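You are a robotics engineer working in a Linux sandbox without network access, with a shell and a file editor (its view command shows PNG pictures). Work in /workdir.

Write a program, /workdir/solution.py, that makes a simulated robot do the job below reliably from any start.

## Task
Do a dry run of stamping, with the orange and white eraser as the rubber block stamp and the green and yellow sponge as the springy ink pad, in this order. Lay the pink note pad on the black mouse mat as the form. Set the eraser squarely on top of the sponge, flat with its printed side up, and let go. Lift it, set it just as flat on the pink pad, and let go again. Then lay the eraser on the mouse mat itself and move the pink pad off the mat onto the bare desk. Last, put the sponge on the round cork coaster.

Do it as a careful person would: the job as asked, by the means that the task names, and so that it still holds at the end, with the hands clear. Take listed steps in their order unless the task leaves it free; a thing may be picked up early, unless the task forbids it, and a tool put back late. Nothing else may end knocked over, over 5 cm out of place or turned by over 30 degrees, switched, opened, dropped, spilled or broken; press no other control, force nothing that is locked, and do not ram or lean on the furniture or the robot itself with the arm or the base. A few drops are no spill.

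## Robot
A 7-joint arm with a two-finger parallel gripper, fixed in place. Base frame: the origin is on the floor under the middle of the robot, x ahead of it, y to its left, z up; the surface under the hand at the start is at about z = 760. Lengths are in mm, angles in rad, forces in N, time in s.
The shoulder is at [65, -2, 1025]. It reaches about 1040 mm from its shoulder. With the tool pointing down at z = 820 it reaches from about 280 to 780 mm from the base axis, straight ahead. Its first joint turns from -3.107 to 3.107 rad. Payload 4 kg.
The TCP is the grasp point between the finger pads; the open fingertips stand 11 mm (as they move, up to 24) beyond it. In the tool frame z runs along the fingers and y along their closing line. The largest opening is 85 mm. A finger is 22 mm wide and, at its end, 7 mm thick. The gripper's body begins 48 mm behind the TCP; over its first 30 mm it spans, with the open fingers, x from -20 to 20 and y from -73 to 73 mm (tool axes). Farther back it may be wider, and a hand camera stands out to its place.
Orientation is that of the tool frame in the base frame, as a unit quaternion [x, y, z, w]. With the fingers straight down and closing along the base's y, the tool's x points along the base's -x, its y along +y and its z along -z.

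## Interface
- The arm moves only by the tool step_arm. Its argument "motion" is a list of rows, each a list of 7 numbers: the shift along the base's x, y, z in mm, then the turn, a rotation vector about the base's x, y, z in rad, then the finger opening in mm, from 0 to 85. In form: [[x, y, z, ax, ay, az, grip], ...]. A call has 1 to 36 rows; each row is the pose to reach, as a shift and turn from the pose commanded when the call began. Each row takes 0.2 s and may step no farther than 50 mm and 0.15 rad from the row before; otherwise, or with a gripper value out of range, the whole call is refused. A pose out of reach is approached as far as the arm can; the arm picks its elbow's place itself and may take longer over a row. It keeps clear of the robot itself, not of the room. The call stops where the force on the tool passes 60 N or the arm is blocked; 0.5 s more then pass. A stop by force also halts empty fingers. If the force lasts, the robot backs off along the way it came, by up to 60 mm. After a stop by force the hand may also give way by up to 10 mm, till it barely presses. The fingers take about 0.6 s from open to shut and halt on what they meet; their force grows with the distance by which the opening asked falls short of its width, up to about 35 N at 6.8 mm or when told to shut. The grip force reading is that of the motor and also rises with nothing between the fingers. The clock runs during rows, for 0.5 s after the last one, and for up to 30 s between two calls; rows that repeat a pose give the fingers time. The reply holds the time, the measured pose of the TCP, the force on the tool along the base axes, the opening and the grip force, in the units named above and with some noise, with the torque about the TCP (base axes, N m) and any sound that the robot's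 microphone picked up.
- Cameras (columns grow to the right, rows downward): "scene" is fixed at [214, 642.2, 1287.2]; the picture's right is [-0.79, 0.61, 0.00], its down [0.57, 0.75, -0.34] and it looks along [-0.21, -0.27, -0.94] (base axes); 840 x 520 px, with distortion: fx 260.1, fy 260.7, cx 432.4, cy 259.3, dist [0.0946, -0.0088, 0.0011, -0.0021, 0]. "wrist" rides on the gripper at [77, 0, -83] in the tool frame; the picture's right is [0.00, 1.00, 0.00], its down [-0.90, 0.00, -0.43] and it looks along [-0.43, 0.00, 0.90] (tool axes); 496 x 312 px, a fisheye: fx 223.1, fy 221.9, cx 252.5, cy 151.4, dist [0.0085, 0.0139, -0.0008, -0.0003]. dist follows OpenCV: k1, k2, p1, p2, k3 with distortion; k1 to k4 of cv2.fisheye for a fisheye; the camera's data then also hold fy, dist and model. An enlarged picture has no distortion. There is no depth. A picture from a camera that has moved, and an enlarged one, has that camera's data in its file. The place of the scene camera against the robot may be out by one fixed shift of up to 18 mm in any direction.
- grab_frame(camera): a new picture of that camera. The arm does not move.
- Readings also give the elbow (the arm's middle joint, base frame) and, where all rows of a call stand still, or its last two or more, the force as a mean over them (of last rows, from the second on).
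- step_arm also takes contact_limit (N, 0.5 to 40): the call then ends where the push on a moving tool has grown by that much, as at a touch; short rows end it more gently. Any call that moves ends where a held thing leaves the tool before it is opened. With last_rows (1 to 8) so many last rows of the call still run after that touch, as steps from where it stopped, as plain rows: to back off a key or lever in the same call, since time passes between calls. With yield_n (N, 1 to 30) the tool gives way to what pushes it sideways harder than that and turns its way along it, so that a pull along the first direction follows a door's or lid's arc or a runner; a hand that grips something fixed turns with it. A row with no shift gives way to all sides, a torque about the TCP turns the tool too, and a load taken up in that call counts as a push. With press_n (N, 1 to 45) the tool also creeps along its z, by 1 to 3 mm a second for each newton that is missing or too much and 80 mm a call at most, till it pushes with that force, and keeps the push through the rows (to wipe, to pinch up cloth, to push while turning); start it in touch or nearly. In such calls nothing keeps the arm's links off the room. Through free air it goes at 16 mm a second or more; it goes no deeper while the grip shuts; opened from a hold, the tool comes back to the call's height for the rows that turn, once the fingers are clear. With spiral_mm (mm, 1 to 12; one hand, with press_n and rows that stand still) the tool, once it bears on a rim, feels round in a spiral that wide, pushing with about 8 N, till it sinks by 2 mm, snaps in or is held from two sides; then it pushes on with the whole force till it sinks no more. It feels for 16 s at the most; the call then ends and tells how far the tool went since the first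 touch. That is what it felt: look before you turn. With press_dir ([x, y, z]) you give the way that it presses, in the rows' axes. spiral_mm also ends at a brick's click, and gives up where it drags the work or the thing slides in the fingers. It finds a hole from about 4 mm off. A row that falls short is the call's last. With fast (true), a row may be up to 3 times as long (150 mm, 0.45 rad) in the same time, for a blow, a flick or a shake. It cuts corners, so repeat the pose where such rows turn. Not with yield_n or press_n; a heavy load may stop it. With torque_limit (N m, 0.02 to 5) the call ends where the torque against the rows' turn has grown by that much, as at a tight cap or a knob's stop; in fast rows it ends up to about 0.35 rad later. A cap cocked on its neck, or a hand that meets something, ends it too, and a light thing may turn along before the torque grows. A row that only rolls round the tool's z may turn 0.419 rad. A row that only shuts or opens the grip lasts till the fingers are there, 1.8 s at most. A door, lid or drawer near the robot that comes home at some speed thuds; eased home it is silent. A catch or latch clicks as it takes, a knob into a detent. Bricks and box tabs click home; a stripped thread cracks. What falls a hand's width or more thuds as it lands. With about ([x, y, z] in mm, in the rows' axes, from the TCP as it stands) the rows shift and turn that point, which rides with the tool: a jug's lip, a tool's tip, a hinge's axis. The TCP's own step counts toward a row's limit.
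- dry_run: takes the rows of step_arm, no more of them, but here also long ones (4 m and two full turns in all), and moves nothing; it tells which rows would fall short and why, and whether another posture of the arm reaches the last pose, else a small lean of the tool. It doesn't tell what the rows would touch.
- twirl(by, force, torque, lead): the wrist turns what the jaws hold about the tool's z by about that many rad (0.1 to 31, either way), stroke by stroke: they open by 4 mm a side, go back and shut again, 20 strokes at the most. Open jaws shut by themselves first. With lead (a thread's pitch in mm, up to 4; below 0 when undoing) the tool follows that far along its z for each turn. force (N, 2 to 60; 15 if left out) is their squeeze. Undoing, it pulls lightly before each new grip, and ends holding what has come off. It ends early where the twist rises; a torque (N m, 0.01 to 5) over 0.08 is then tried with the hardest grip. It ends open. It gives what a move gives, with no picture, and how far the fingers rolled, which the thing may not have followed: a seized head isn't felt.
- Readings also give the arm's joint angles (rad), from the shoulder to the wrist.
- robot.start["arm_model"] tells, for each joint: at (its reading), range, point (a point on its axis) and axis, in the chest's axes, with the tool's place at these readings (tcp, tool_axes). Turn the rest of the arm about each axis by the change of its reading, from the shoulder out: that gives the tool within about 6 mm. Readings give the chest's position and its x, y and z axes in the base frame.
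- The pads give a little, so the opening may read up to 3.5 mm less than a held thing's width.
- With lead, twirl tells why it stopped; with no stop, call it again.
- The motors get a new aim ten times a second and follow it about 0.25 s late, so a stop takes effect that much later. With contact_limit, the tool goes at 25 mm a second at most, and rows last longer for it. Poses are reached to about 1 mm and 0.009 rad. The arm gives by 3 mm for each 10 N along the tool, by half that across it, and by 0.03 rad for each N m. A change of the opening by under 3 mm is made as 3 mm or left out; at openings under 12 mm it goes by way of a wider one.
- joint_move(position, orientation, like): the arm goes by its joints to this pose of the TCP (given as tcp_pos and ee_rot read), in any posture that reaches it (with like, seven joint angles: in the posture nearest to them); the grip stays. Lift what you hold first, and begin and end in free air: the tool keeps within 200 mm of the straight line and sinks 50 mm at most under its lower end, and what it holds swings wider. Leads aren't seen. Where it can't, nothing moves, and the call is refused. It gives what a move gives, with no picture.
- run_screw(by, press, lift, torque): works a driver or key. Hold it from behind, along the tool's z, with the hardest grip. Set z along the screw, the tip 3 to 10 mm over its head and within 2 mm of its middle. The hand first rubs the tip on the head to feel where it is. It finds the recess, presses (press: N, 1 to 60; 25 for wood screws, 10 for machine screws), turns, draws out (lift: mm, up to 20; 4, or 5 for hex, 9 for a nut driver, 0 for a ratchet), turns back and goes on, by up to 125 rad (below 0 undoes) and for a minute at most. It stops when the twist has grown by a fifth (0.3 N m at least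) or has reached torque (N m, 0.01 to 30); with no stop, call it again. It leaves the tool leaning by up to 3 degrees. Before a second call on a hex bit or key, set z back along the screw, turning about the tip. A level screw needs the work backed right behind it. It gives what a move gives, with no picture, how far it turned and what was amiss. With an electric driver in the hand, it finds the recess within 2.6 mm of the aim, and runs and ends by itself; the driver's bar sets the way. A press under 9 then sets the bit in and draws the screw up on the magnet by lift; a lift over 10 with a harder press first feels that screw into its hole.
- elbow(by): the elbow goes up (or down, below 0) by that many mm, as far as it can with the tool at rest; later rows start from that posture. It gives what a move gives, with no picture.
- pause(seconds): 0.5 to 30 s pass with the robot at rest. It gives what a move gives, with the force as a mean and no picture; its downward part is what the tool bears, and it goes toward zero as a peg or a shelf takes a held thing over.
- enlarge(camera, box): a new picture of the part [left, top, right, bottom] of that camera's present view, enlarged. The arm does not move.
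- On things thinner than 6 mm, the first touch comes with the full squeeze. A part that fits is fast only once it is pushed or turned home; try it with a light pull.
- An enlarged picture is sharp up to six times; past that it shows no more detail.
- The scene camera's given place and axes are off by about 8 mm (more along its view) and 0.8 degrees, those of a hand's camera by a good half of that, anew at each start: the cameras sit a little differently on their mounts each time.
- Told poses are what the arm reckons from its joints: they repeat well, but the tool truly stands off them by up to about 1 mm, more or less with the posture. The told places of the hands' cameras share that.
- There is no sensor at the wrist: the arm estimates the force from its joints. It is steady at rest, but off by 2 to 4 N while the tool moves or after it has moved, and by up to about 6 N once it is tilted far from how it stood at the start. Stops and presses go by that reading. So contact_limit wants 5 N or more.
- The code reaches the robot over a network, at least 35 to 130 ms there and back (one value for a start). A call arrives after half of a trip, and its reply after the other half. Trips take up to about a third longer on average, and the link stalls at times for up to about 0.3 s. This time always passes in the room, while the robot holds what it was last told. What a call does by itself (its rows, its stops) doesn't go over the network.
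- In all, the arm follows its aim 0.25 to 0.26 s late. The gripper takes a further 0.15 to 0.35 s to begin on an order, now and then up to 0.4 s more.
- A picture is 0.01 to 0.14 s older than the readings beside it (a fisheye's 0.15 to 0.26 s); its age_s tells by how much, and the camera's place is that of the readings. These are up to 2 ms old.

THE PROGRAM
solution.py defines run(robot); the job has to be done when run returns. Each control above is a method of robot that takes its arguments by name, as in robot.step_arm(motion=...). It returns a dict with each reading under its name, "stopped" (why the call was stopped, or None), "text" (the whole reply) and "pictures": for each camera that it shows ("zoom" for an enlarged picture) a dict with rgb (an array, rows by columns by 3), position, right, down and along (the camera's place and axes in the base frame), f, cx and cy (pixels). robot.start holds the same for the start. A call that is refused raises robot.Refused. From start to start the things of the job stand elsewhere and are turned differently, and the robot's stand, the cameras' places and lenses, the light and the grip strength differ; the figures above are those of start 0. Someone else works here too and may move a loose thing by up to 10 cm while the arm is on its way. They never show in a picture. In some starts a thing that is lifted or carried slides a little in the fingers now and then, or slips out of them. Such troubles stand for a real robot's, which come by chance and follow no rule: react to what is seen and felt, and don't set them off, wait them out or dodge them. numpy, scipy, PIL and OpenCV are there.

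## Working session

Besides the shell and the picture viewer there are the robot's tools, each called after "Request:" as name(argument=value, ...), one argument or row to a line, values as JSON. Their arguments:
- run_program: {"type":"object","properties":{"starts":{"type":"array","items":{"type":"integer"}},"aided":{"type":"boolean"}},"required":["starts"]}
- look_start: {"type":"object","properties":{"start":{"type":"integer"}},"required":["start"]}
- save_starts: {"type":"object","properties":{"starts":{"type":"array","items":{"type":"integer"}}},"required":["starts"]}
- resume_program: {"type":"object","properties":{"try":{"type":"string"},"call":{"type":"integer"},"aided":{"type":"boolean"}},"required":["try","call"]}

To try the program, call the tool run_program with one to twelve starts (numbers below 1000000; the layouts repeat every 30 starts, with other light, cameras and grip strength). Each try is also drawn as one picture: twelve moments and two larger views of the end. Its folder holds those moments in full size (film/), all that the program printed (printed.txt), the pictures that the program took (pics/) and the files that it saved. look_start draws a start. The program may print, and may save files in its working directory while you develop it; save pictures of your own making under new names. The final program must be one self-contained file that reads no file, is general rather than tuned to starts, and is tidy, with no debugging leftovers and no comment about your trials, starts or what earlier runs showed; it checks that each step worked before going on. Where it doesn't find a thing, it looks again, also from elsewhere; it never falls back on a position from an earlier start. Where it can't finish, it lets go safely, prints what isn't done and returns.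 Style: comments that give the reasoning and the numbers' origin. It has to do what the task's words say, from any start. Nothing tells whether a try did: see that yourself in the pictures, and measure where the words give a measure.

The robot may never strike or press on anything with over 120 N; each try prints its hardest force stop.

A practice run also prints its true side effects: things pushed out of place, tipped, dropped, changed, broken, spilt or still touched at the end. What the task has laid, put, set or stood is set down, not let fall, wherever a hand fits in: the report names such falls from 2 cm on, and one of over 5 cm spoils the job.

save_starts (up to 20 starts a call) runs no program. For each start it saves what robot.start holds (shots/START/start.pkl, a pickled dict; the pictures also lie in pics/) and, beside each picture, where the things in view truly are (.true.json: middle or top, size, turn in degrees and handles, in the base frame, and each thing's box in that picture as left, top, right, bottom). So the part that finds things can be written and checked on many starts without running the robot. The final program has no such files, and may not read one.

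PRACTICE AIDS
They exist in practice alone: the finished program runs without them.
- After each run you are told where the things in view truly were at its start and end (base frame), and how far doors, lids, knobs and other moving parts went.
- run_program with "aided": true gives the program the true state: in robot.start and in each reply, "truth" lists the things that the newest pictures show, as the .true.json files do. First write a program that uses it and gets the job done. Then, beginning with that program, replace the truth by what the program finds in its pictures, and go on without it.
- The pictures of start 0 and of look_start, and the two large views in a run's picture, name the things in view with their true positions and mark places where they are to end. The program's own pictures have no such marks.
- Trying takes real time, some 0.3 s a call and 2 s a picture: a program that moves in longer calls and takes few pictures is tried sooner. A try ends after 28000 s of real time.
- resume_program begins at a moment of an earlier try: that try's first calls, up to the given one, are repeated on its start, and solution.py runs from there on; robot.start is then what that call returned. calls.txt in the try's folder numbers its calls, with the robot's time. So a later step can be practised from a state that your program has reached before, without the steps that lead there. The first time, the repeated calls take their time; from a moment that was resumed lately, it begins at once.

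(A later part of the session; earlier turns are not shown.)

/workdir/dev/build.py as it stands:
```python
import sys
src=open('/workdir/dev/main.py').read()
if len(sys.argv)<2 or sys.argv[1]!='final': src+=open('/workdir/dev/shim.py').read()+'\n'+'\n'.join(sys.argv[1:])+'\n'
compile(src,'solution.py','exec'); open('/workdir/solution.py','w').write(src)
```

```bash
cd /workdir && sed -n 420,800p dev/main.py
```

```text
            if thing is held:
                continue
            others = (thing, held, ERASER)
            heights, ground = self.heights(without=others), self.known_heights(without=others)
            poses = []
            # A guess holds good if it lies at the height of what the map has under it. Where the map
            # is not sure that it is bare, the thing may as well lie on what is known to be there.
            for level in (0, MAT.height + PAD.height, self.ON_DESK):
                for pose in guesses(view, thing, self.level + level):
                    under = self.cells(pose.apply(thing.sole * 0.6))
                    floors = [np.median(heights[under]), np.median(ground[under])]
                    poses += [pose.shifted((floor - level) * UP) for floor in set(floors) if abs(floor - level) < 5]
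            poses = [pose for pose in poses if -30 < self.frame.local(pose.pos)[1] < self.BACK]
            sighting, old = best_sighting(view, thing, poses, height_doubt=0), self.poses.get(thing)
            # A partial view is less exact, so it only confirms the old pose where it can. Farther from
            # that than anybody would move the thing, it is taken for a chance likeness.
            whole = sighting and sighting.fit > 0.7
            if old and not whole and confirms(view, thing, old):
                seen.append(thing)
            elif whole or (sighting and old and sighting.pose.distance(old) < 150):
                self.note(thing, sighting.pose)
                seen.append(thing)
        return seen

    def find_mat(self, view):
        """Roughly, as the black rectangle of its size that is best framed by wood."""
        dark, wood = (view.sample(colour(view), self.points)[::2, ::2] for colour in (black, wooden))
        offsets = grid(*[np.arange(-220, 221, 2 * self.CELL)] * 2, [0])[:, :, 0]
        best = (0.6, None)      # a mat in full view scores about 1.7
        for turn in np.arange(-0.4, 0.41, 0.05):
            outside = (np.abs(offsets @ spin(turn))[..., :2] - MAT.size[:2] / 2).max(-1)
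            inside, border = (mask / mask.sum() for mask in (outside < 0, np.abs(outside - 7) < 7))
            score = (cv2.filter2D(dark - 2 * wood, -1, inside, borderType=cv2.BORDER_CONSTANT)
                     + cv2.filter2D(wood, -1, border, borderType=cv2.BORDER_CONSTANT))
            if score.max() > best[0]:
                middle = self.points[::2, ::2][np.unravel_index(score.argmax(), score.shape)]
                best = (score.max(), Pose(middle, spin(self.frame.yaw + turn)))
        return best[1]

    def see_mat(self, view):
        """Map what stands on the mat, besides the things of the job.

        The mouse is as black as the cloth, but bluer, and it has an outline where the cloth is even.
        """
        points, grain = self.points + MAT.height * UP, view.grain(self.poses[MAT].pos)
        smooth = cv2.GaussianBlur(view.rgb, (0, 0), 2 / grain) + 2
        blue = view.sample(np.log(smooth[..., 2] / smooth[..., 1]), points)
        slope = view.sample(np.hypot(*np.gradient(np.log(view.g + 6))), points)
        things = {thing: pose for thing, pose in self.poses.items() if thing is not MAT}
        cloth = self.cover(MAT, -8) & ~self.hidden(view, things)
        bluish = cloth & (blue > np.median(blue[cloth]) + 0.1)
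        # White is the maker's print on the cloth, unless it is a glint beside a wide bluish patch.
        white = view.sample((view.light > 0.4) & (np.abs(view.red) < 0.25) & (view.blue < 0), points) > 0.1
        glints = morph(morph(bluish & ~white, cv2.MORPH_OPEN, 20 / self.CELL), cv2.MORPH_DILATE, 36 / self.CELL)
        cloth &= ~morph(white & ~glints, cv2.MORPH_DILATE, 10 / self.CELL)
        edges = cloth & (slope > 4 * np.median(slope[cloth]))
        # Coloured light makes the cloth bluer too, but without edges.
        odd = edges | (cloth & bluish & morph(edges, cv2.MORPH_DILATE, 16 / self.CELL))
        odd = ndimage.binary_fill_holes(morph(odd, cv2.MORPH_CLOSE, 14 / self.CELL))
        # The outline has gaps; the hull of a thick patch and the edges round it closes them.
        cores, count = ndimage.label(morph(odd, cv2.MORPH_OPEN, 28 / self.CELL))
        hulls = np.zeros(odd.shape, np.uint8)
        for core in range(1, count + 1):
            body = np.argwhere(odd & morph(cores == core, cv2.MORPH_DILATE, 30 / self.CELL))
            # What is seen of it may be its top, which stands a tenth nearer to the camera than it seems.
            body = np.vstack([body, 0.9 * body + 0.1 * np.array(self.cells(view.camera.pos))])
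            cv2.fillConvexPoly(hulls, cv2.convexHull(np.rint(body[:, ::-1]).astype(np.int32)), 1)
        # The last 6 mm of a rounded black thing fade into the cloth.
        self.bare_mat = ~odd & ~morph(hulls, cv2.MORPH_DILATE, 12 / self.CELL)
        # Being rounded, it has its full height only some 14 mm inside that rim.
        self.mouse = np.minimum(10 + 2.5 * self.CELL * ndimage.distance_transform_edt(~self.bare_mat), self.ON_MAT)

    def see_coaster(self, view):
        """Whether the picture shows the coaster, or a strip of it where it was seen last; notes its place.

        Cork has the desk's colour, but is several times as speckled.
        """
        brightness = np.log(view.rgb[..., 1] + 8)
        speckle = np.abs(cv2.GaussianBlur(brightness, (0, 0), 0.8) - cv2.GaussianBlur(brightness, (0, 0), 2.5))
        speckle = cv2.medianBlur(np.clip(4000 * speckle, 0, 255).astype(np.uint8), 11)
        # Small dark spots belong to the cork. Cables and the edges of things would look speckled too.
        spots = ndimage.label(~wooden(view), np.ones((3, 3)))[0]
        wood = morph((spots == 0) | (np.bincount(spots.ravel()) < 60)[spots], cv2.MORPH_ERODE, 9)
        if not wood.any():
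            return False
        cork = speckle > 2.2 * np.percentile(speckle[wood], 30) + 8
        evidence = view.sample(wood * np.where(cork, 1, -1), self.points + COASTER.height * UP)
        kernel = disc(COASTER.size[0] / self.CELL).astype(np.float32)
        # The score is the share of the disc that shows cork, less the share that shows plain wood.
        score = np.where(self.depth < self.BACK, cv2.filter2D(evidence, -1, kernel / kernel.sum()), -1)
        best = Pose(self.points[np.unravel_index(score.argmax(), score.shape)], self.frame.axes)
        old = self.poses.get(COASTER)
        before = score[self.cells(old.pos)] if old else 0
        # A partial view fits many places, so it only counts against the old one where it is far better.
        if score.max() > 0.9 or score.max() > max(before, 0) + (0.35 if old else 0.5):
            self.note(COASTER, best)
            return True
        return before > 0.01

    def places(self, thing, support):
        """The poses in which a thing may be set on a support."""
        base = self.free_spot(thing, support) if support in (MAT, DESK) else self.poses[support]
        # Any turn suits the round coaster; elsewhere the sides are set parallel, on the sponge lengthwise.
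        step = np.pi / 12 if support is COASTER else QUARTER if PAD in (thing, support) else np.pi
        return [base.then(Pose(support.height * UP, spin(turn))) for turn in np.arange(0, 6.2, step)]

    def free_spot(self, thing, support):
        """The nearest spot on the mat or the bare desk with room for a thing and the fingers."""
        free = (np.abs(self.heights(without=(thing,)) - support.height) < 1) & (self.depth > -3)
        # The hand needs more room than the fingers beside the computer and under the monitor.
        free &= (self.beyond_mat() < -30) & (self.depth < 300)
        if support is DESK:     # well off the mat, and out of the way of the sponge and the fingers round it
            free &= ~self.cover(MAT, 15) & ~self.cover(COASTER, 40)
        room = ndimage.distance_transform_edt(free) * self.CELL
        footprint = (100, 76) if thing is PAD else (62, 50)     # with the open fingers
        room = ndimage.minimum_filter(room, (np.array(footprint) // self.CELL).astype(int) | 1)
        if room.max() == 0:
            raise Mishap(f"there is no room on the {support.name}")
        # A long way is a risk too: a mm more to spare is worth 25 mm of it.
        score = np.minimum(room, 15) - np.linalg.norm(self.points - self.poses[thing].pos, axis=-1) / 25
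        score[room == 0] = -np.inf
        return Pose(self.points[np.unravel_index(score.argmax(), score.shape)], self.frame.axes)

    def rests_on(self, thing, support):
        """Whether a thing was last seen where the task wants it."""
        pose, base = self.poses[thing], self.frame if support is DESK else self.poses[support]
        top = base.pos[2] + support.height
        # It would not lie flat with a rim on anything higher. The eraser does not count: it lies on top.
        highest = self.level + self.known_heights(without=(thing, ERASER))[self.cover(thing, 3)].max()
        if abs(pose.pos[2] - top) > 4 or highest > top + 1:
            return False
        if support is DESK:
            return True
        if support is MAT:
            return not (self.cover(thing) & ~self.cover(MAT)).any()
        # "Squarely": in the middle, and lengthwise along the sponge.
        askew = support is SPONGE and abs(wrap(pose.yaw - base.yaw, np.pi)) > 0.15
        return pose.distance(base) < (20 if support is COASTER else 10) and not askew

    def route(self, thing, outline, start, goal, turn):
        """Points 10 mm apart along the way on which a thing would come to least harm if it slipped out.

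        That way keeps over level, low ground, off the front edge and away from the monitor at the back.
        """
        cell, depth, points = 2 * self.CELL, self.depth[::2, ::2], self.points[::2, ::2]
        heights = np.minimum(self.heights(without=(thing,)), 60)[::2, ::2]
        swept = np.vstack([outline @ spin(start.yaw - self.frame.yaw + t).T for t in np.linspace(0, turn, 9)])
        kernel = np.zeros((41, 41), np.uint8)
        cv2.fillConvexPoly(kernel, cv2.convexHull(np.rint(swept[:, 1::-1] / cell + 20).astype(np.int32)), 1)
        top = cv2.dilate(heights, cv2.dilate(kernel, disc(16 / cell)))
        bottom = cv2.erode(heights, disc(thing.size[0] / 2 / cell))
        # It would tumble off a step, and worst off the mouse; a fall off the desk could not be put right at all.
        ground = (top - bottom) / 3 + top / 20 + 15 * (top > 40)
        cost = (1 + ground + np.maximum(depth - 180, 0) / 10 + np.exp(np.minimum(45 - depth, 60) / 10)).ravel()
        index = np.arange(cost.size).reshape(heights.shape)
        pairs = [(index[1:], index[:-1], 1), (index[:, 1:], index[:, :-1], 1),
                 (index[1:, 1:], index[:-1, :-1], 2 ** 0.5), (index[1:, :-1], index[:-1, 1:], 2 ** 0.5)]
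        graph = sum(sparse.csr_matrix((length * (cost[a] + cost[b]).ravel(), (a.ravel(), b.ravel())), (cost.size,) * 2)
                    for a, b, length in pairs)
        first, last = (index[tuple(i // 2 for i in self.cells(pose.pos))] for pose in (start, goal))
        toward_goal = sparse.csgraph.dijkstra(graph, directed=False, indices=last, return_predecessors=True)[1]
        nodes = [first]
        while nodes[-1] != last:
            nodes.append(toward_goal[nodes[-1]])
        path = ndimage.gaussian_filter1d(points.reshape(-1, 3)[nodes], 2, axis=0, mode="nearest")
        path = np.vstack([start.pos, path[2:-2], goal.pos])[:, :2]
        run = np.r_[0, np.cumsum(np.linalg.norm(np.diff(path, axis=0), axis=1))]
        marks = np.linspace(0, run[-1], int(run[-1] / 10) + 2)
        return np.column_stack([np.interp(marks, run, axis) for axis in path.T] + [np.full(len(marks), self.level)])


# -------------------------------------------------------------------------------------- the arm

# From the robot's description.
SHOULDER = np.array([60.0, 0.0, 1025.0])
UPPER_ARM, FOREARM = 421.0, 314.0
WRIST = 309.0                               # from the wrist's middle to the TCP
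REACH = 720.0                               # from the shoulder to the wrist; 735 with a straight elbow
CAMERA = np.array([77.0, 0.0, -83.0])       # in the tool frame
LOOK_DOWN = 0.445                           # the lean at which the camera looks straight down
WIDEST = 85.0                               # opening of the fingers
WIDEST_ROLL = 2.3                           # of the hand at work; the last joint's limit is 3.05
DESK_LEVEL = 760.0                          # roughly; it is measured before anything is picked up


def azimuth(point):
    return np.arctan2(point[1] - SHOULDER[1], point[0] - SHOULDER[0])


def tool_axes(yaw, lean):
    """The fingers close level; the camera's side faces `yaw`, and the fingers lean toward it."""
    c, s = np.cos(lean), np.sin(lean)
    return spin(yaw) @ np.array([[c, 0, s], [0, -1, 0], [s, 0, -c]])


def lean_of(tool):
    return np.arctan2(tool.axes[2, 0], -tool.axes[2, 2])


def facing(tool):
    """How far the camera's side is turned from straight outward: about the last joint's angle."""
    return wrap(tool.yaw - azimuth(tool.pos))


def stretch(tool):
    return np.linalg.norm(tool.apply(-WRIST * UP) - SHOULDER)


def bend(tool):
    """How far the wrist is bent down from the forearm's line, and how far aside, with the elbow up.

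    It must not be straightened and bent back up: the last joints would wind themselves to their limits.
    """
    wrist, length = tool.apply(-WRIST * UP), stretch(tool)
    cosine = (length ** 2 + FOREARM ** 2 - UPPER_ARM ** 2) / (2 * length * FOREARM)
    forearm = np.arccos((SHOULDER - wrist)[2] / length) - np.arccos(min(cosine, 1))     # from straight down
    out, aside, up = tool.axes[:, 2] @ spin(azimuth(wrist))
    return forearm - np.arctan2(out, -up), np.arcsin(aside)


def eased(tool, least=0.3):
    """The pose with as much less lean as it takes to keep the wrist bent down."""
    while bend(tool)[0] < least and lean_of(tool) > 0.02:
        tool = Pose(tool.pos, tool_axes(tool.yaw, lean_of(tool) - 0.02))
    return tool


def fingertip(opening):
    """How far the fingertips stand beyond the TCP: they swing on links of 57 mm, 24 beyond at most."""
    return 24 - 57.15 + np.sqrt(57.15 ** 2 - (opening / 2 - 5.5) ** 2)


def hand_outline(opening):
    """Points on the hand, in the tool frame."""
    tip, y = fingertip(opening), opening / 2
    parts = [grid([-11, 0, 11], [y, y + 7], [tip]),                     # fingertip
             grid([-11, 0, 11], [y + 11], [tip - 12]),                  # the finger's sloping back
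             grid([-11, 0, 11], [y, y + 18], [tip - 24]),
             grid([-14, 0, 14], [y, y + 14, y + 27], [tip - 37]),       # knuckle
             grid([-20, 20], [0, 35, 73], [-48]),                       # body
             grid([-45, 95], [0, 45], [-83]),                           # camera
             grid([-45, 45], [0, 45], [-200, -WRIST])]                  # wrist
    half = np.vstack([part.reshape(-1, 3) for part in parts])
    return np.vstack([half, half * [1, -1, 1]])


class Grip:
    """A way to hold a thing; `tool` is the tool's pose in the thing's frame."""

    def __init__(self, thing, quarters, lean):
        self.thing, self.width = thing, thing.size[1 - quarters % 2]
        self.opening, self.shut = min(self.width + 16, WIDEST), self.width - thing.squeeze
        # The fingers reach as far down the sides as they can without touching what lies under them.
        # The sponge is high enough to leave more, since it gives and its fingers shut farther.
        tip, spare = fingertip(self.width if thing is not SPONGE else self.shut), 5 if thing is SPONGE else 1.3
        axes = tool_axes(quarters * QUARTER, lean)
        pos = -axes[:, 2] * (tip - thing.height / 2)
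        pos[2] = spare + tip * np.cos(lean) + 11 * np.sin(lean)
        self.tool = Pose(pos, axes)
        self.cost = 10 * abs(lean - thing.lean) + (self.width - thing.size[1]) / 8

    def outline(self, opening):
        """Points on the hand and the thing, in the thing's frame."""
        return np.vstack([self.tool.apply(hand_outline(opening)), self.thing.sole])


def swing(grip, start, goal):
    """The turn that takes a held thing from one pose to another within the last joint's range."""
    first, last = start.then(grip.tool), goal.then(grip.tool)
    return facing(last) - facing(first) + wrap(azimuth(last.pos) - azimuth(first.pos))


def turning(path, start, turn):
    """Level poses along a path, turning evenly."""
    return [Pose(pos, spin(start.yaw + part)) for pos, part in zip(path, np.linspace(0, turn, len(path)))]


class Arm:
    """Moves of the tool, given as poses whose closing line is level."""

    def __init__(self, robot):
        self.robot, self.opening, self.gains = robot, WIDEST, np.ones(3)
        self.read(robot.start)

    def read(self, reply):
        self.tool = Pose(np.array(reply["tcp_pos"]), Rotation.from_quat(reply["ee_rot"]).as_matrix())
        self.width, self.force = reply["grip_width"], reply["grip_force"]
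        joints = reply["joint angles"]
        self.swivel, self.roll = joints[2], joints[4] + joints[6]       # of the elbow, and of the hand

    def rows(self, poses, speed):
        """Tool poses 0.2 s apart. The yaw goes the way round that keeps the last joint in its range."""
        keys = np.array([[*p.pos, facing(p), lean_of(p)] for p in [self.tool, *poses]])
        # Near half a turn, only the joints tell which way round the hand is wound.
        wound = np.r_[True, np.abs(keys[1:, 3]) > WIDEST_ROLL + 0.3]
        keys[wound, 3] = self.roll + wrap(keys[wound, 3] - self.roll)
        keys[:, 3] += np.unwrap([azimuth(key) for key in keys])
        steps = np.diff(keys, axis=0)
        time = np.r_[0, np.cumsum(np.maximum(np.linalg.norm(steps[:, :3], axis=1) / (0.2 * speed),
                                             np.linalg.norm(steps[:, 3:], axis=1) / 0.13) + 1e-6)]
        ticks = np.linspace(0, time[-1], int(time[-1]) + 2)[1:]
        rows = np.column_stack([np.interp(ticks, time, column) for column in keys.T])
        return [Pose(row[:3], tool_axes(*row[3:])) for row in rows]

    def move(self, *poses, speed=200.0, feel=False):
        """Go through these poses. With `feel`, stop at a touch, and return whether there was one."""
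        rows = self.rows(poses, speed)
        rows += rows[-1:] * 3       # arm and camera each lag by 0.25 s: a picture has to find both at rest
        for first in range(0, len(rows), 36):
            motion = [[*(row.pos - self.tool.pos).tolist(),
                       *Rotation.from_matrix(row.axes @ self.tool.axes.T).as_rotvec().tolist(), float(self.opening)]
                      for row in rows[first:first + 36]]
            # 6 N is just clear of the force estimate's drift.
            reply = self.robot.step_arm(motion=motion, **({"contact_limit": 6} if feel else {}))
            self.read(reply)
            if reply["stopped"]:
                if feel:
                    return True
                raise Mishap(reply["stopped"])
        if np.linalg.norm(self.tool.pos - poses[-1].pos) > 8:
            raise Mishap("the arm fell short of its aim")
        return False

    def glide(self, *poses):
        """Go through poses in free air with an empty hand, wrist bent and elbow up."""
        if abs(self.swivel) > 0.6:
            self.read(self.robot.elbow(by=200))
        # The same posture can be had with the first and third joints both half round, close to their limits.
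        if abs(self.swivel) > 2 and abs(self.roll) < WIDEST_ROLL:
            self.read(self.robot.joint_move(position=self.tool.pos.tolist(),
                                            orientation=Rotation.from_matrix(self.tool.axes).as_quat().tolist(),
                                            like=[float(azimuth(self.tool.pos)), 0, 0, 2, 0, 1, self.roll]))
        least = min(0.3, bend(self.tool)[0], bend(poses[-1])[0])
        self.move(*[eased(row, least) for row in self.rows(poses, 200)[:-1]], poses[-1])

    def fingers(self, opening):
        self.opening = opening
        self.read(self.robot.step_arm(motion=[[0, 0, 0, 0, 0, 0, float(opening)]]))

    def holds(self, grip):
        """Empty fingers stop at the opening asked and report under 1 N; the soft sponge gives 4 N or more."""
        return self.force > 2 and self.width < grip.width + 3

    def withdraw(self, distance):
        """Back out along the tool's axis, the one way in which the hand sweeps no new room."""
        self.move(self.tool.shifted(-distance * self.tool.axes[:, 2]), speed=120)

    def look(self, box, mount):
        return View(self.robot.enlarge(camera="wrist", box=box)["pictures"]["zoom"], mount, self.gains)


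def viewpoint(target, height, yaw, lean=LOOK_DOWN):
    """The tool pose from which the camera looks at a point from `height` above it."""
    axes = tool_axes(yaw, lean)
    camera = target + height * (UP - np.tan(lean - LOOK_DOWN) * spin(yaw)[:, 0])
    return Pose(camera - axes @ CAMERA, axes)


# -------------------------------------------------------------------------------------- the job

STEPS = [(PAD, MAT), (ERASER, SPONGE), (ERASER, PAD), (ERASER, MAT), (PAD, DESK), (SPONGE, COASTER)]
ATTEMPTS = 8
LEANS = (0, 0.25, LOOK_DOWN, 0.61, 0.75, 0.9)
TRAVEL = 95.0       # height of the TCP over the desk with an empty hand: the fingers clear the mouse
CLEARANCE = 14.0    # under a carried thing: room for it to slide and tilt, yet no fall to speak of
SHORT = 130.0       # from this far off, a carried thing does not yet hide its place


class Job:
    def __init__(self, robot):
        self.arm, self.refused = Arm(robot), robot.Refused
        self.mount, self.desk = np.zeros(6), None
        self.grip = self.source = None      # while something is held: how, and where it came from
        self.blocked = []                   # tool poses that the fingers could not get down to

    # ---- looking

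    def look(self, box=CLOSE):
        """Take a picture and enter it in the map; returns it with the things that it shows."""
        view = self.arm.look(box, self.mount)
        if not self.grip:
```

```bash
cd /workdir && sed -n 800,1200p dev/main.py; for r in runs/034_*; do echo $r; cat $r/out.txt | tail -15; done
```

```text
        if not self.grip:
            self.desk.see_wood(view)
        return view, self.desk.see_things(view, self.grip and self.grip.thing)

    def travel(self, tool):
        """Go to a pose with an empty hand, first rising clear of all that lies on the desk."""
        low = self.desk.level + TRAVEL - self.arm.tool.pos[2]
        if low > 5:
            self.arm.withdraw(low / -self.arm.tool.axes[2, 2])
        self.arm.glide(tool)

    def station(self, x, depth=45.0):
        """Look straight down from over the front of the desk; the fingers then hide only the floor."""
        frame = self.desk.frame
        self.travel(eased(viewpoint(frame.apply(np.array([x, depth, 0])), 300, frame.yaw + QUARTER)))

    def look_over(self, pose, back=0.0):
        """Look at a place from 230 above, standing `back`, and farther if reach, monitor or computer ask it."""
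        desk, heading = self.desk, azimuth(pose.pos)
        for distance in np.arange(back, 400, 10):
            tool = eased(viewpoint(pose.pos - distance * spin(heading)[:, 0], 230, heading))
            cell = desk.cells(tool.pos)
            if (stretch(tool) < REACH - 20 and desk.depth[cell] < desk.SCREEN_DEPTH - 100
                    and desk.beyond_mat()[cell] < -70):
                break
        self.travel(tool)
        return self.look()

    def find(self, thing):
        """Look for a thing where it was last seen, then from stations along the desk."""
        def shown(view, seen):
            return self.desk.see_coaster(view) if thing is COASTER else thing in seen

        if thing in self.desk.poses and shown(*self.look_over(self.desk.poses[thing])):
            return
        self.desk.poses.pop(thing, None)
        mat = self.desk.frame.local(self.desk.poses[MAT].pos)[0]
        # Never past the middle of the mat, where the computer stands; each picture spans 600.
        offsets = (560, 280, 0) if thing is COASTER else (280, 560, 0)
        for depth, offset in grid([45, 140], offsets).reshape(-1, 2):
            self.station(mat - np.sign(mat) * offset, depth)
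            if shown(*self.look(AHEAD)) and shown(*self.look_over(self.desk.poses[thing])):
                return
        self.desk.poses.pop(thing, None)
        raise Mishap(f"the {thing.name} is not to be found")

    def sight_pad(self, attempt):
        """Find the note pad before anything is known, from a ring close round the robot, where the air is free."""
        def on_ring(heading, radius=340.0):
            # Farther round than 1.3 rad, the upper arm would meet the scene camera's mast.
            heading = np.clip(heading, -1.3, 1.3)
            return np.r_[SHOULDER[:2], DESK_LEVEL + 260] + radius * spin(heading)[:, 0]

        def sight(heading, box):
            # Along the ring, since a long chord would pass over the robot itself.
            now = azimuth(self.arm.tool.pos)
            stops = np.linspace(now, heading, 2 + int(abs(heading - now) / 0.7))[1:]
            self.arm.glide(*[Pose(on_ring(stop), tool_axes(stop, LOOK_DOWN)) for stop in stops])
            view = self.arm.look(box, self.mount)
            near = [pose for pose in guesses(view, PAD, DESK_LEVEL) if np.linalg.norm(pose.pos - SHOULDER) < REACH]
            sighting = best_sighting(view, PAD, near, height_doubt=8)
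            return view, sighting.pose if sighting and sighting.fit > 0.7 else None

        # The camera's colour cast is not known yet. It is seldom strong, but a new attempt tries another.
        self.arm.gains = np.array([1, 1, (1, 1.1, 0.9)[attempt % 3]])
        # Draw in before the camera swings round.
        start = self.arm.tool
        ahead = azimuth(start.pos)
        self.arm.move(Pose(on_ring(ahead, np.linalg.norm((start.pos - SHOULDER)[:2])), start.axes),
                      Pose(on_ring(ahead), start.axes))
        for heading in sorted((-1.2, -0.6, 0.0, 0.45, 0.9, 1.3), key=lambda h: abs(h - ahead)):
            # Pink light in the computer can pass for the pad once, but not from two places.
            first = sight(heading, WIDE)[1]
            if first:
                view, second = sight(azimuth(first.pos), CLOSE)
                if second and second.distance(first) < 40:
                    self.arm.gains = white_balance(view, second)
                    return second
        raise Mishap("the note pad is not to be found")

    def calibrate(self, pad):
        """Measure the camera's mount and the desk's height on the note pad; returns the pad's pose.

        Turning the hand half round shows the mount's shift, and a change of height its tilt.
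        """
        heading, views, sightings = azimuth(pad.pos), [], []

        def add_view(height, turn, lean):
            self.arm.glide(viewpoint(pad.pos, height, heading + turn, lean))
            view = self.arm.look(NARROW, self.mount)
            sighting = best_sighting(view, PAD, guesses(view, PAD, DESK_LEVEL), height_doubt=8)
            if not sighting:
                raise Mishap("the note pad is out of sight")
            views.append(view)
            sightings.append(sighting)
            return sighting.pose

        pad = add_view(280, -QUARTER, LOOK_DOWN)
        add_view(200, QUARTER, LOOK_DOWN)
        add_view(220, 0, 0.2)
        pad = solve_mount(views, sightings)[1]
        # These pictures give the height to about 12 mm; a light touch on the pad gives it to half a mm.
        self.arm.opening = 20.0
        tip = PAD.height + fingertip(self.arm.opening)
        self.arm.move(Pose(pad.pos + (tip + 25) * UP, tool_axes(heading, 0)))
        touched = self.arm.move(self.arm.tool.shifted(-50 * UP), speed=10, feel=True)
        level = self.arm.tool.pos[2] - tip
        self.arm.withdraw(60)
        self.arm.opening = WIDEST
        add_view(200, 0, 0)
        mount, pad, error = solve_mount(views, sightings, level)
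        if not touched or error > 1.0:      # 0.3 is usual
            raise Mishap("the note pad did not lie still while the camera was calibrated")
        self.mount = mount
        return Pose(np.r_[pad.pos[:2], level], pad.axes)

    def survey(self, attempt):
        """Calibrate, then find the desk's edge and the mat from over the pad."""
        pad = self.calibrate(self.sight_pad(attempt))
        self.arm.glide(eased(viewpoint(pad.pos, 320, azimuth(pad.pos))))
        view = self.arm.look(WIDE, self.mount)
        self.desk = Desk(front_edge(view, pad))
        self.desk.note(PAD, pad)
        self.station(0)
        view = self.arm.look(WIDE, self.mount)
        mat = self.desk.find_mat(view)
        if mat is None:
            raise Mishap("the mouse mat is not to be found")
        self.desk.poses[MAT] = mat
        self.look(AHEAD)

    def survey_mat(self):
        """Measure the mat from over its front, and map afresh what lies on it."""
        desk = self.desk
        self.station(desk.frame.local(desk.poses[MAT].pos)[0])
        view = self.arm.look(AHEAD, self.mount)
        sighting = best_sighting(view, MAT, [desk.poses[MAT]], height_doubt=0)
        if not sighting:
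            raise Mishap("the mouse mat is not where it seemed to be")
        desk.poses[MAT] = sighting.pose
        desk.see_wood(view)
        desk.see_things(view)
        desk.see_mat(view)

    # ---- planning

    def plan(self, thing, support, grips):
        """The grip and the place that leave the hand most room, at the place and, if not yet held, at the thing."""
        desk = self.desk
        heights = desk.heights(without=(thing,))
        swollen = [(cv2.dilate(heights, disc(2 * margin / desk.CELL)), weight)
                   for margin, weight in ((2, 0.3), (6, 0.05), (12, 0.01))]

        def strain(grip, pose):
            tool, points = pose.then(grip.tool), pose.apply(grip.outline(grip.opening))
            if stretch(tool) > REACH or abs(facing(tool)) > WIDEST_ROLL or bend(tool)[0] < 0.15:
                return np.inf
            cells, rise = desk.cells(points), points[:, 2] - desk.level
            crowding = sum(weight * np.maximum(map_[cells] - rise - 4, 0).sum() for map_, weight in swollen)
            overhead = np.minimum(desk.depth[cells] - desk.SCREEN_DEPTH, rise + CLEARANCE - desk.SCREEN_HEIGHT)
            crowding += 0.3 * np.maximum(overhead, 0).sum()
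            # What the fingers have felt counts for more than what the map shows.
            crowding += 20 * sum(tool.distance(old) < 20 and abs(wrap(tool.yaw - old.yaw, np.pi)) < 0.4
                                 for old in self.blocked)
            return crowding + abs(facing(tool)) + max(stretch(tool) - 680, 0) / 5

        def keeps_wrist_bent(grip, place):
            on_the_way = [bend(pose.then(grip.tool)) for pose in turning(path, source, swing(grip, source, place))]
            return all(np.hypot(max(down, 0), aside) > 0.15 for down, aside in on_the_way)

        source, places = desk.poses[thing], desk.places(thing, support)
        path = desk.route(thing, thing.sole, source, places[0], 0)
        options = [(grip.cost + (0 if self.grip else strain(grip, source)), grip) for grip in grips]
        options = [(cost + strain(grip, place) + abs(wrap(place.yaw - source.yaw)), grip, place)
                   for cost, grip in options if cost < np.inf for place in places]
        for cost, grip, place in sorted(options, key=lambda option: option[0]):
            if cost < 400 and keeps_wrist_bent(grip, place):        # only computer and monitor cost that much
                return grip, place
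        raise Mishap(f"the hand cannot bring the {thing.name} to the {support.name}")

    # ---- handling

    def held_pose(self):
        pose = self.arm.tool.then(self.grip.tool.inverse())
        return Pose(pose.pos, spin(pose.yaw))

    def check_grip(self):
        if not self.arm.holds(self.grip):
            raise Mishap(f"the {self.grip.thing.name} is not in the fingers")

    def pick(self, grip):
        arm, thing = self.arm, grip.thing
        arm.opening = grip.opening
        above = (thing.height + CLEARANCE) * UP
        tool = self.desk.poses[thing].then(grip.tool)
        self.travel(tool.shifted(-(self.desk.level + TRAVEL + 15 - tool.pos[2]) / -tool.axes[2, 2] * tool.axes[:, 2]))
        # The last look is from just above the thing, since it may be moved at any time.
        expected = self.desk.poses[thing]
        if arm.move(tool.shifted(above), speed=25, feel=True):
            raise Mishap(f"something is in the way above the {thing.name}")
        view, seen = self.look()
        source = self.desk.poses[thing]
        turn = wrap(source.yaw - expected.yaw, QUARTER if thing is PAD else np.pi)
        if (thing not in seen or source.distance(expected) > 12 or abs(turn) > 0.2
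                or abs(source.pos[2] - expected.pos[2]) > 4):
            raise Mishap(f"the {thing.name} is no longer where it was")
        self.desk.poses[thing] = source = Pose(source.pos, spin(expected.yaw + turn))
        tool = source.then(grip.tool)
        arm.move(tool.shifted(above))
        if arm.move(tool, speed=15, feel=True) and arm.tool.pos[2] > tool.pos[2] + 3:
            self.blocked.append(tool)
            raise Mishap(f"the fingers met something beside the {thing.name}")
        arm.fingers(grip.shut)
        self.grip, self.source = grip, source
        self.check_grip()
        arm.move(arm.tool.shifted(CLEARANCE * UP), speed=50)
        self.check_grip()
        # The squashed sponge has no straight edges to check.
        if thing is not SPONGE and not confirms(self.look()[0], thing, self.held_pose()):
            raise Mishap(f"the {thing.name} does not sit in the fingers as it should")

    def carry(self, goal, short=0.0):
        """Carry the held thing just clear of the ground to over `goal`, or to `short` of it."""
        desk, grip, start = self.desk, self.grip, self.held_pose()
        turn, outline = swing(grip, start, goal), grip.outline(grip.width)
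        poses = turning(desk.route(grip.thing, outline[outline[:, 2] < 25], start, goal, turn), start, turn)
        heights = cv2.dilate(np.minimum(desk.heights(without=(grip.thing,)), desk.ON_MAT), disc(10 / desk.CELL))
        needed = [(heights[desk.cells(pose.apply(outline))] - outline[:, 2]).max() for pose in poses]
        rise = ndimage.maximum_filter1d(needed, 3) + CLEARANCE      # a step early, since the arm rounds corners
        poses = [pose.shifted(up * UP).then(grip.tool) for pose, up in zip(poses, rise)
                 if pose.distance(goal) >= short]
        if poses:
            self.arm.move(*poses, speed=100)
        self.check_grip()

    def bring(self, support, place):
        """Carry the held thing to over its place, watching whether that has been moved."""
        desk, grip = self.desk, self.grip
        if support in (MAT, DESK):
            self.carry(place)
            return place
        for short in (SHORT, 0, 0, 0):
            self.carry(place, short)
            before = desk.poses[support]
            view, seen = self.look()
            if support is COASTER:
                # This slanting, partial view is good to 8 mm: enough to tell a move, not to better the place.
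                if short and desk.see_coaster(view) and desk.poses[COASTER].distance(before) < 12:
                    desk.poses[COASTER] = before
            elif support not in seen and not short:
                self.carry(place.shifted(-SHORT * spin(self.arm.tool.yaw)[:, 0]))
                if support not in self.look()[1]:
                    break
            desk.poses[grip.thing] = self.held_pose()
            place = self.plan(grip.thing, support, [grip])[1]
            if not short and desk.poses[support].distance(before) < 5:
                self.carry(place)
                return place
        raise Mishap(f"the {support.name} is no longer there")

    def set_down(self, place):
        """Lower the held thing till it touches, let go and back out."""
        arm, grip = self.arm, self.grip
        # The touch is felt late and faintly, so aim below. The sponge would just give, by 2.5 mm before
        # that is felt, and its spring would throw things about as the fingers open; so it is eased first.
        soft = grip.thing is SPONGE or place.pos[2] > self.desk.level + SPONGE.height - 5
        tool = place.then(grip.tool)
        if arm.move(tool.shifted(-(0.5 if soft else 6) * UP), speed=10, feel=True) and soft:
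            arm.move(arm.tool.shifted(2 * UP))
        if arm.tool.pos[2] > tool.pos[2] + CLEARANCE and place is not self.source:
            raise Mishap(f"something lies where the {grip.thing.name} is to go")
        arm.fingers(grip.opening)
        self.desk.poses[grip.thing], self.grip = place, None
        arm.withdraw(90)

    def free_hand(self):
        """After a mishap: put a thing that is still held back where it came from, and rise."""
        if self.grip and self.arm.holds(self.grip):
            try:
                self.carry(self.source)
                self.set_down(self.source)
            except Mishap:
                if self.arm.holds(self.grip):
                    self.arm.move(self.arm.tool.shifted(-60 * UP), speed=10, feel=True)
        if self.grip:
            self.desk.poses[self.grip.thing] = self.held_pose()
            self.arm.fingers(self.grip.opening)
            self.grip = None
        if self.desk and self.arm.tool.pos[2] < self.desk.level + TRAVEL - 5:
            self.arm.withdraw(80)

    def shows(self, thing, support, view, seen):
        """Whether this picture shows a thing lying on its support as the task asks."""
        desk = self.desk
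        support_seen = desk.see_coaster(view) if support is COASTER else support in seen + [MAT, DESK]
        return (thing in seen and support_seen and desk.rests_on(thing, support)
                and (thing is not ERASER or shows_print(view, desk.poses[thing])))

    def holds_good(self, thing, support):
        """Look a step's result over, if need be from two places, since glare comes and goes with the view."""
        return any(self.shows(thing, support, *self.look_over(self.desk.poses[thing], back)) for back in (0, 70))

    def transfer(self, thing, support, attempt):
        """Set a thing on a support and see that it lies there. After a mishap, first look for both."""
        desk = self.desk
        # Cork passes for bare desk until the coaster is on the map; by the last step that look is stale.
        if COASTER not in desk.poses or support is COASTER:
            self.find(COASTER)
        if support is MAT:
            self.survey_mat()
        for item in (support, thing):
            if item in (PAD, ERASER, SPONGE) and (attempt or item not in desk.poses):
                self.find(item)
        if support is PAD and not desk.rests_on(PAD, MAT):      # the form belongs on the mat
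            self.transfer(PAD, MAT, attempt)
        # What has failed twice is not tried the same way again.
        grips = [Grip(thing, quarters, lean) for quarters in range(4) for lean in LEANS[attempt // 2 % 3:]]
        grip, place = self.plan(thing, support, [grip for grip in grips if grip.width < WIDEST - 5])
        self.pick(grip)
        self.set_down(self.bring(support, place))
        if not (self.shows(thing, support, *self.look()) or self.holds_good(thing, support)):
            raise Mishap(f"the {thing.name} does not lie as it should on the {support.name}")

    def persist(self, action, first=0):
        """Call action(attempt) until it goes through without a mishap."""
        for attempt in range(first, ATTEMPTS):
            try:
                if attempt > first:
                    self.free_hand()
                return action(attempt)
            except (Mishap, self.refused) as mishap:
                print(f"Mishap: {mishap}")
        raise Mishap(f"gave up after {ATTEMPTS} attempts")


def run(robot):
    job, todo = Job(robot), list(STEPS)
    try:
        job.persist(job.survey)
        for review in range(3):
            while todo:
                job.persist(lambda attempt: job.transfer(*todo[0], attempt), first=review)
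                todo.pop(0)
            # The last three steps have to hold at the end. Looking at them also leaves the hand high and clear.
            todo = [step for step in STEPS[:2:-1] if not job.holds_good(*step)][::-1]
            if not todo:
                break
    except (Mishap, robot.Refused) as mishap:
        print(f"Stopped: {mishap}")
        with suppress(Mishap, robot.Refused):
            job.free_hand()
    print("Not done: " + ", ".join(f"{a.name} onto {b.name}" for a, b in todo) if todo else "Done.")
runs/034_start1023
  [13] t=36 survey/calibrate rows=16 z=893.9 w=85.1 f=0.0 F=[0.1, 0.9, -2.6] q=[1.1, 0.4, 0.3, 1.9, -0.2, 0.6, 0.2] 
  [14] PIC 4 survey/calibrate
  [15] t=37 survey/calibrate rows=5 z=821.3 w=19.5 f=0.0 F=[-1.0, -0.1, 0.1] q=[1.1, 0.6, 0.3, 1.8, -0.3, 0.8, 0.2] 
  [16] t=42 survey/calibrate rows=29 z=794.2 w=19.5 f=0.1 F=[-0.8, 0.8, 0.4] q=[1.1, 0.7, 0.3, 1.8, -0.3, 0.7, 0.3] stopped in row 18: the force on the tool changed by as much as was asked; the commanded pose now lies on the row's line, as far along as the tool got
  [17] t=43 survey/calibrate rows=6 z=853.9 w=20.0 f=0.1 F=[-1.4, -0.1, -2.5] q=[1.1, 0.6, 0.3, 1.8, -0.2, 0.8, 0.2] 
  [18] t=45 survey/calibrate rows=4 z=880.2 w=85.1 f=0.1 F=[-0.9, 0.9, -1.5] q=[1.1, 0.6, 0.3, 1.7, -0.2, 0.9, 0.2] 
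  [19] PIC 5 survey/calibrate
    mount [-2.   2.4  9.9] [-0.39  0.17  0.03] level 760.4  err=[1.1 0.1 0.4] tilt=0
  [20] t=47 survey rows=7 z=972.3 w=85.1 f=0.2 F=[0.6, 0.2, -0.8] q=[1.2, 0.1, 0.4, 2.1, -0.1, 0.5, 0.1] 
  [21] PIC 6 survey
  [22] t=49 survey rows=4 z=953.2 w=85.1 f=0.1 F=[0.1, -1.6, -0.4] q=[1.3, 0.1, 0.4, 2.2, -0.0, 0.4, -0.1] 
  [23] PIC 7 survey
  [24] PIC 8 survey
      sees (0.4s) note pad [-1. 42.  0.] yaw=89 err=[1.1 0.9 0.4] tilt=0; eraser [-201.   28.    0.] yaw=-30 err=[1.8 1.5 0.4] tilt=0
PRINT Done.
runs/034_start1027
  [11] t=28 survey/calibrate rows=16 z=881.5 w=85.2 f=0.0 F=[0.2, -0.2, -0.1] q=[1.5, 0.5, 0.6, 1.9, -0.5, 0.7, 0.4] 
  [12] PIC 4 survey/calibrate
  [13] t=30 survey/calibrate rows=5 z=816.2 w=19.5 f=0.1 F=[-0.1, -0.7, -1.7] q=[1.4, 0.7, 0.5, 1.7, -0.5, 0.8, 0.4] 
  [14] t=34 survey/calibrate rows=29 z=793.9 w=19.5 f=0.1 F=[-0.1, -1.9, -0.1] q=[1.4, 0.7, 0.5, 1.8, -0.5, 0.8, 0.4] stopped in row 14: the force on the tool changed by as much as was asked; the commanded pose now lies on the row's line, as far along as the tool got
  [15] t=36 survey/calibrate rows=6 z=853.8 w=19.5 f=0.0 F=[0.3, -1.0, -0.3] q=[1.5, 0.6, 0.6, 1.7, -0.4, 0.9, 0.4] 
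  [16] t=37 survey/calibrate rows=4 z=875.1 w=85.2 f=0.1 F=[-0.5, -0.6, -0.4] q=[1.5, 0.7, 0.6, 1.6, -0.4, 1.0, 0.3] 
  [17] PIC 5 survey/calibrate
    mount [-3.4 -1.2 -2.3] [ 0.44 -0.42  0.04] level 760.1  err=[-0.3 -0.5  0.1] tilt=0
  [18] t=40 survey rows=7 z=971.5 w=85.2 f=0.1 F=[0.3, -1.7, -0.9] q=[1.5, 0.1, 0.4, 2.1, -0.2, 0.5, 0.2] 
  [19] PIC 6 survey
  [20] t=44 survey rows=6 z=952.8 w=85.2 f=0.0 F=[1.5, -0.4, -0.8] q=[1.5, 0.2, 0.3, 2.1, 0.3, 0.5, -0.7] 
  [21] PIC 7 survey
  [22] PIC 8 survey
      sees (0.5s) sponge [296. 235.   3.] yaw=180 err=[-4.4  3.3  0.1] tilt=None; note pad [ 0. 44.  0.] yaw=90 err=[-0.1 -0.4  0.1] tilt=0; eraser [-333.   42.    0.] yaw=-86 err=[-0.9 -2.7  0.1] tilt=0
PRINT Done.
runs/034_start155
  [12] t=33 survey/calibrate rows=16 z=883.6 w=85.3 f=0.0 F=[0.2, -1.1, 0.1] q=[1.0, 0.3, 0.4, 2.1, -0.3, 0.5, 0.3] 
  [13] PIC 4 survey/calibrate
  [14] t=35 survey/calibrate rows=5 z=817.7 w=19.5 f=0.1 F=[-0.4, -0.5, 0.8] q=[0.9, 0.6, 0.4, 2.0, -0.3, 0.7, 0.3] 
  [15] t=38 survey/calibrate rows=29 z=793.7 w=19.9 f=0.1 F=[-0.1, 0.5, 2.3] q=[0.9, 0.6, 0.3, 2.0, -0.4, 0.6, 0.4] stopped in row 15: the force on the tool changed by as much as was asked; the commanded pose now lies on the row's line, as far along as the tool got
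  [16] t=40 survey/calibrate rows=6 z=853.4 w=19.9 f=0.0 F=[0.1, -0.6, 0.2] q=[0.9, 0.5, 0.4, 1.9, -0.3, 0.8, 0.3] 
  [17] t=42 survey/calibrate rows=4 z=875.7 w=84.8 f=0.0 F=[-0.2, -0.6, -0.6] q=[0.9, 0.5, 0.4, 1.8, -0.3, 0.9, 0.3] 
  [18] PIC 5 survey/calibrate
    mount [-0.8  1.2  0.2] [ 0.23 -0.22  0.02] level 759.9  err=[ 0.3 -0.1 -0.1] tilt=0
  [19] t=44 survey rows=7 z=971.5 w=84.8 f=0.3 F=[0.9, -0.9, 0.8] q=[1.1, -0.0, 0.4, 2.3, 0.0, 0.5, -0.0] 
  [20] PIC 6 survey
  [21] t=46 survey rows=5 z=951.7 w=84.8 f=0.0 F=[0.5, -0.7, 1.6] q=[1.0, 0.0, 0.5, 2.3, -0.3, 0.4, 0.6] 
  [22] PIC 7 survey
  [23] PIC 8 survey
      sees (0.3s) note pad [-1. 42.  0.] yaw=89 err=[ 0.2  0.8 -0.1] tilt=0; eraser [-130.   26.    0.] yaw=-113 err=[-0.7  0.6 -0.1] tilt=0
PRINT Done.
runs/034_start9
  [14] t=42 survey/calibrate rows=16 z=883.8 w=85.1 f=0.0 F=[-0.7, 2.0, -0.2] q=[1.2, 0.3, 0.3, 2.1, -0.2, 0.5, 0.2] 
  [15] PIC 4 survey/calibrate
  [16] t=44 survey/calibrate rows=5 z=818.9 w=20.1 f=0.1 F=[-0.7, 1.9, -0.1] q=[1.1, 0.5, 0.3, 2.0, -0.3, 0.6, 0.3] 
  [17] t=48 survey/calibrate rows=29 z=793.8 w=20.1 f=0.1 F=[0.5, 0.6, 1.3] q=[1.1, 0.6, 0.3, 2.0, -0.3, 0.6, 0.3] stopped in row 16: the force on the tool changed by as much as was asked; the commanded pose now lies on the row's line, as far along as the tool got
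  [18] t=50 survey/calibrate rows=6 z=853.4 w=20.1 f=0.1 F=[-0.7, 0.4, 0.1] q=[1.2, 0.5, 0.3, 2.0, -0.2, 0.7, 0.2] 
  [19] t=51 survey/calibrate rows=4 z=877.8 w=85.1 f=0.0 F=[-0.5, 1.3, 0.4] q=[1.2, 0.5, 0.3, 1.9, -0.2, 0.8, 0.2] 
  [20] PIC 5 survey/calibrate
    mount [ 1.2 -0.2  0.1] [-0.01  0.15  0.  ] level 760.0  err=[-0.5 -0.5 -0. ] tilt=0
  [21] t=53 survey rows=7 z=972.0 w=85.1 f=0.0 F=[0.1, 0.7, -0.2] q=[1.3, -0.1, 0.3, 2.3, 0.0, 0.5, -0.0] 
  [22] PIC 6 survey
  [23] t=55 survey rows=5 z=952.2 w=85.1 f=0.1 F=[0.0, 0.7, 0.5] q=[1.3, 0.0, 0.2, 2.3, 0.2, 0.4, -0.4] 
  [24] PIC 7 survey
  [25] PIC 8 survey
      sees (0.5s) note pad [-1. 30.  0.] yaw=85 err=[-0.4  0.4 -0. ] tilt=0; eraser [-119.   31.    0.] yaw=-176 err=[-0.1  0.8 -0. ] tilt=0
PRINT Done.
```

```bash
cd /workdir && head -14 runs/034_start155/out.txt | cut -c1-170; grep -il joint runs/034_*/calls.txt; python3 dev/build.py final && awk 'length>120' solution.py | wc -l && md5sum solution.py && cp solution.py dev/final_035.py; python3 -m pyflakes solution.py 2>&1 | head
```

```text
  [1] t=2 survey/sight_pad rows=6 z=1019.5 w=85.3 f=0.1 F=[0.2, 0.8, 0.6] q=[2.0, -0.7, 1.3, 1.9, 0.7, 1.5, 2.3] 
  [2] ELBOW dt=2.3 [ 2.  -0.7  1.3  1.9  0.7  1.5  2.3] -> [ 2.  -0.2  1.9  1.9  0.2  1.2  2.9] 
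  [3] t=12 survey/sight_pad rows=28 z=1020.4 w=85.3 f=0.2 F=[0.4, 0.5, -0.1] q=[0.4, -0.2, 0.4, 2.2, 0.2, 0.7, -0.2] 
  [4] PIC 0 survey/sight_pad
  [5] t=14 survey/sight_pad rows=9 z=1020.0 w=85.3 f=0.1 F=[0.9, -1.5, 1.2] q=[0.7, -0.2, 0.1, 2.2, 0.0, 0.7, -0.0] 
  [6] PIC 1 survey/sight_pad
  [7] t=19 survey/calibrate rows=16 z=931.4 w=85.3 f=0.1 F=[-0.3, -0.8, 0.4] q=[0.9, 0.5, -0.2, 1.7, 0.5, 1.2, -2.3] 
  [8] PIC 2 survey/calibrate
  [9] t=25 survey/calibrate rows=28 z=852.1 w=85.3 f=0.0 F=[-1.1, -0.9, 1.7] q=[-0.5, 1.2, -1.4, 1.8, 0.8, 1.1, 1.1] 
  [10] PIC 3 survey/calibrate
  [11] ELBOW dt=3.7 [-0.5  1.2 -1.4  1.8  0.8  1.1  1.1] -> [ 0.1  0.6 -0.2  1.8 -0.4  0.9  2.2] 
  [12] t=33 survey/calibrate rows=16 z=883.6 w=85.3 f=0.0 F=[0.2, -1.1, 0.1] q=[1.0, 0.3, 0.4, 2.1, -0.3, 0.5, 0.3] 
  [13] PIC 4 survey/calibrate
  [14] t=35 survey/calibrate rows=5 z=817.7 w=19.5 f=0.1 F=[-0.4, -0.5, 0.8] q=[0.9, 0.6, 0.4, 2.0, -0.3, 0.7, 0.3] 
runs/034_start9/calls.txt
0
73446f49d3684c28a988b82b75d9ff89  solution.py
python3.13: No module named pyflakes
```

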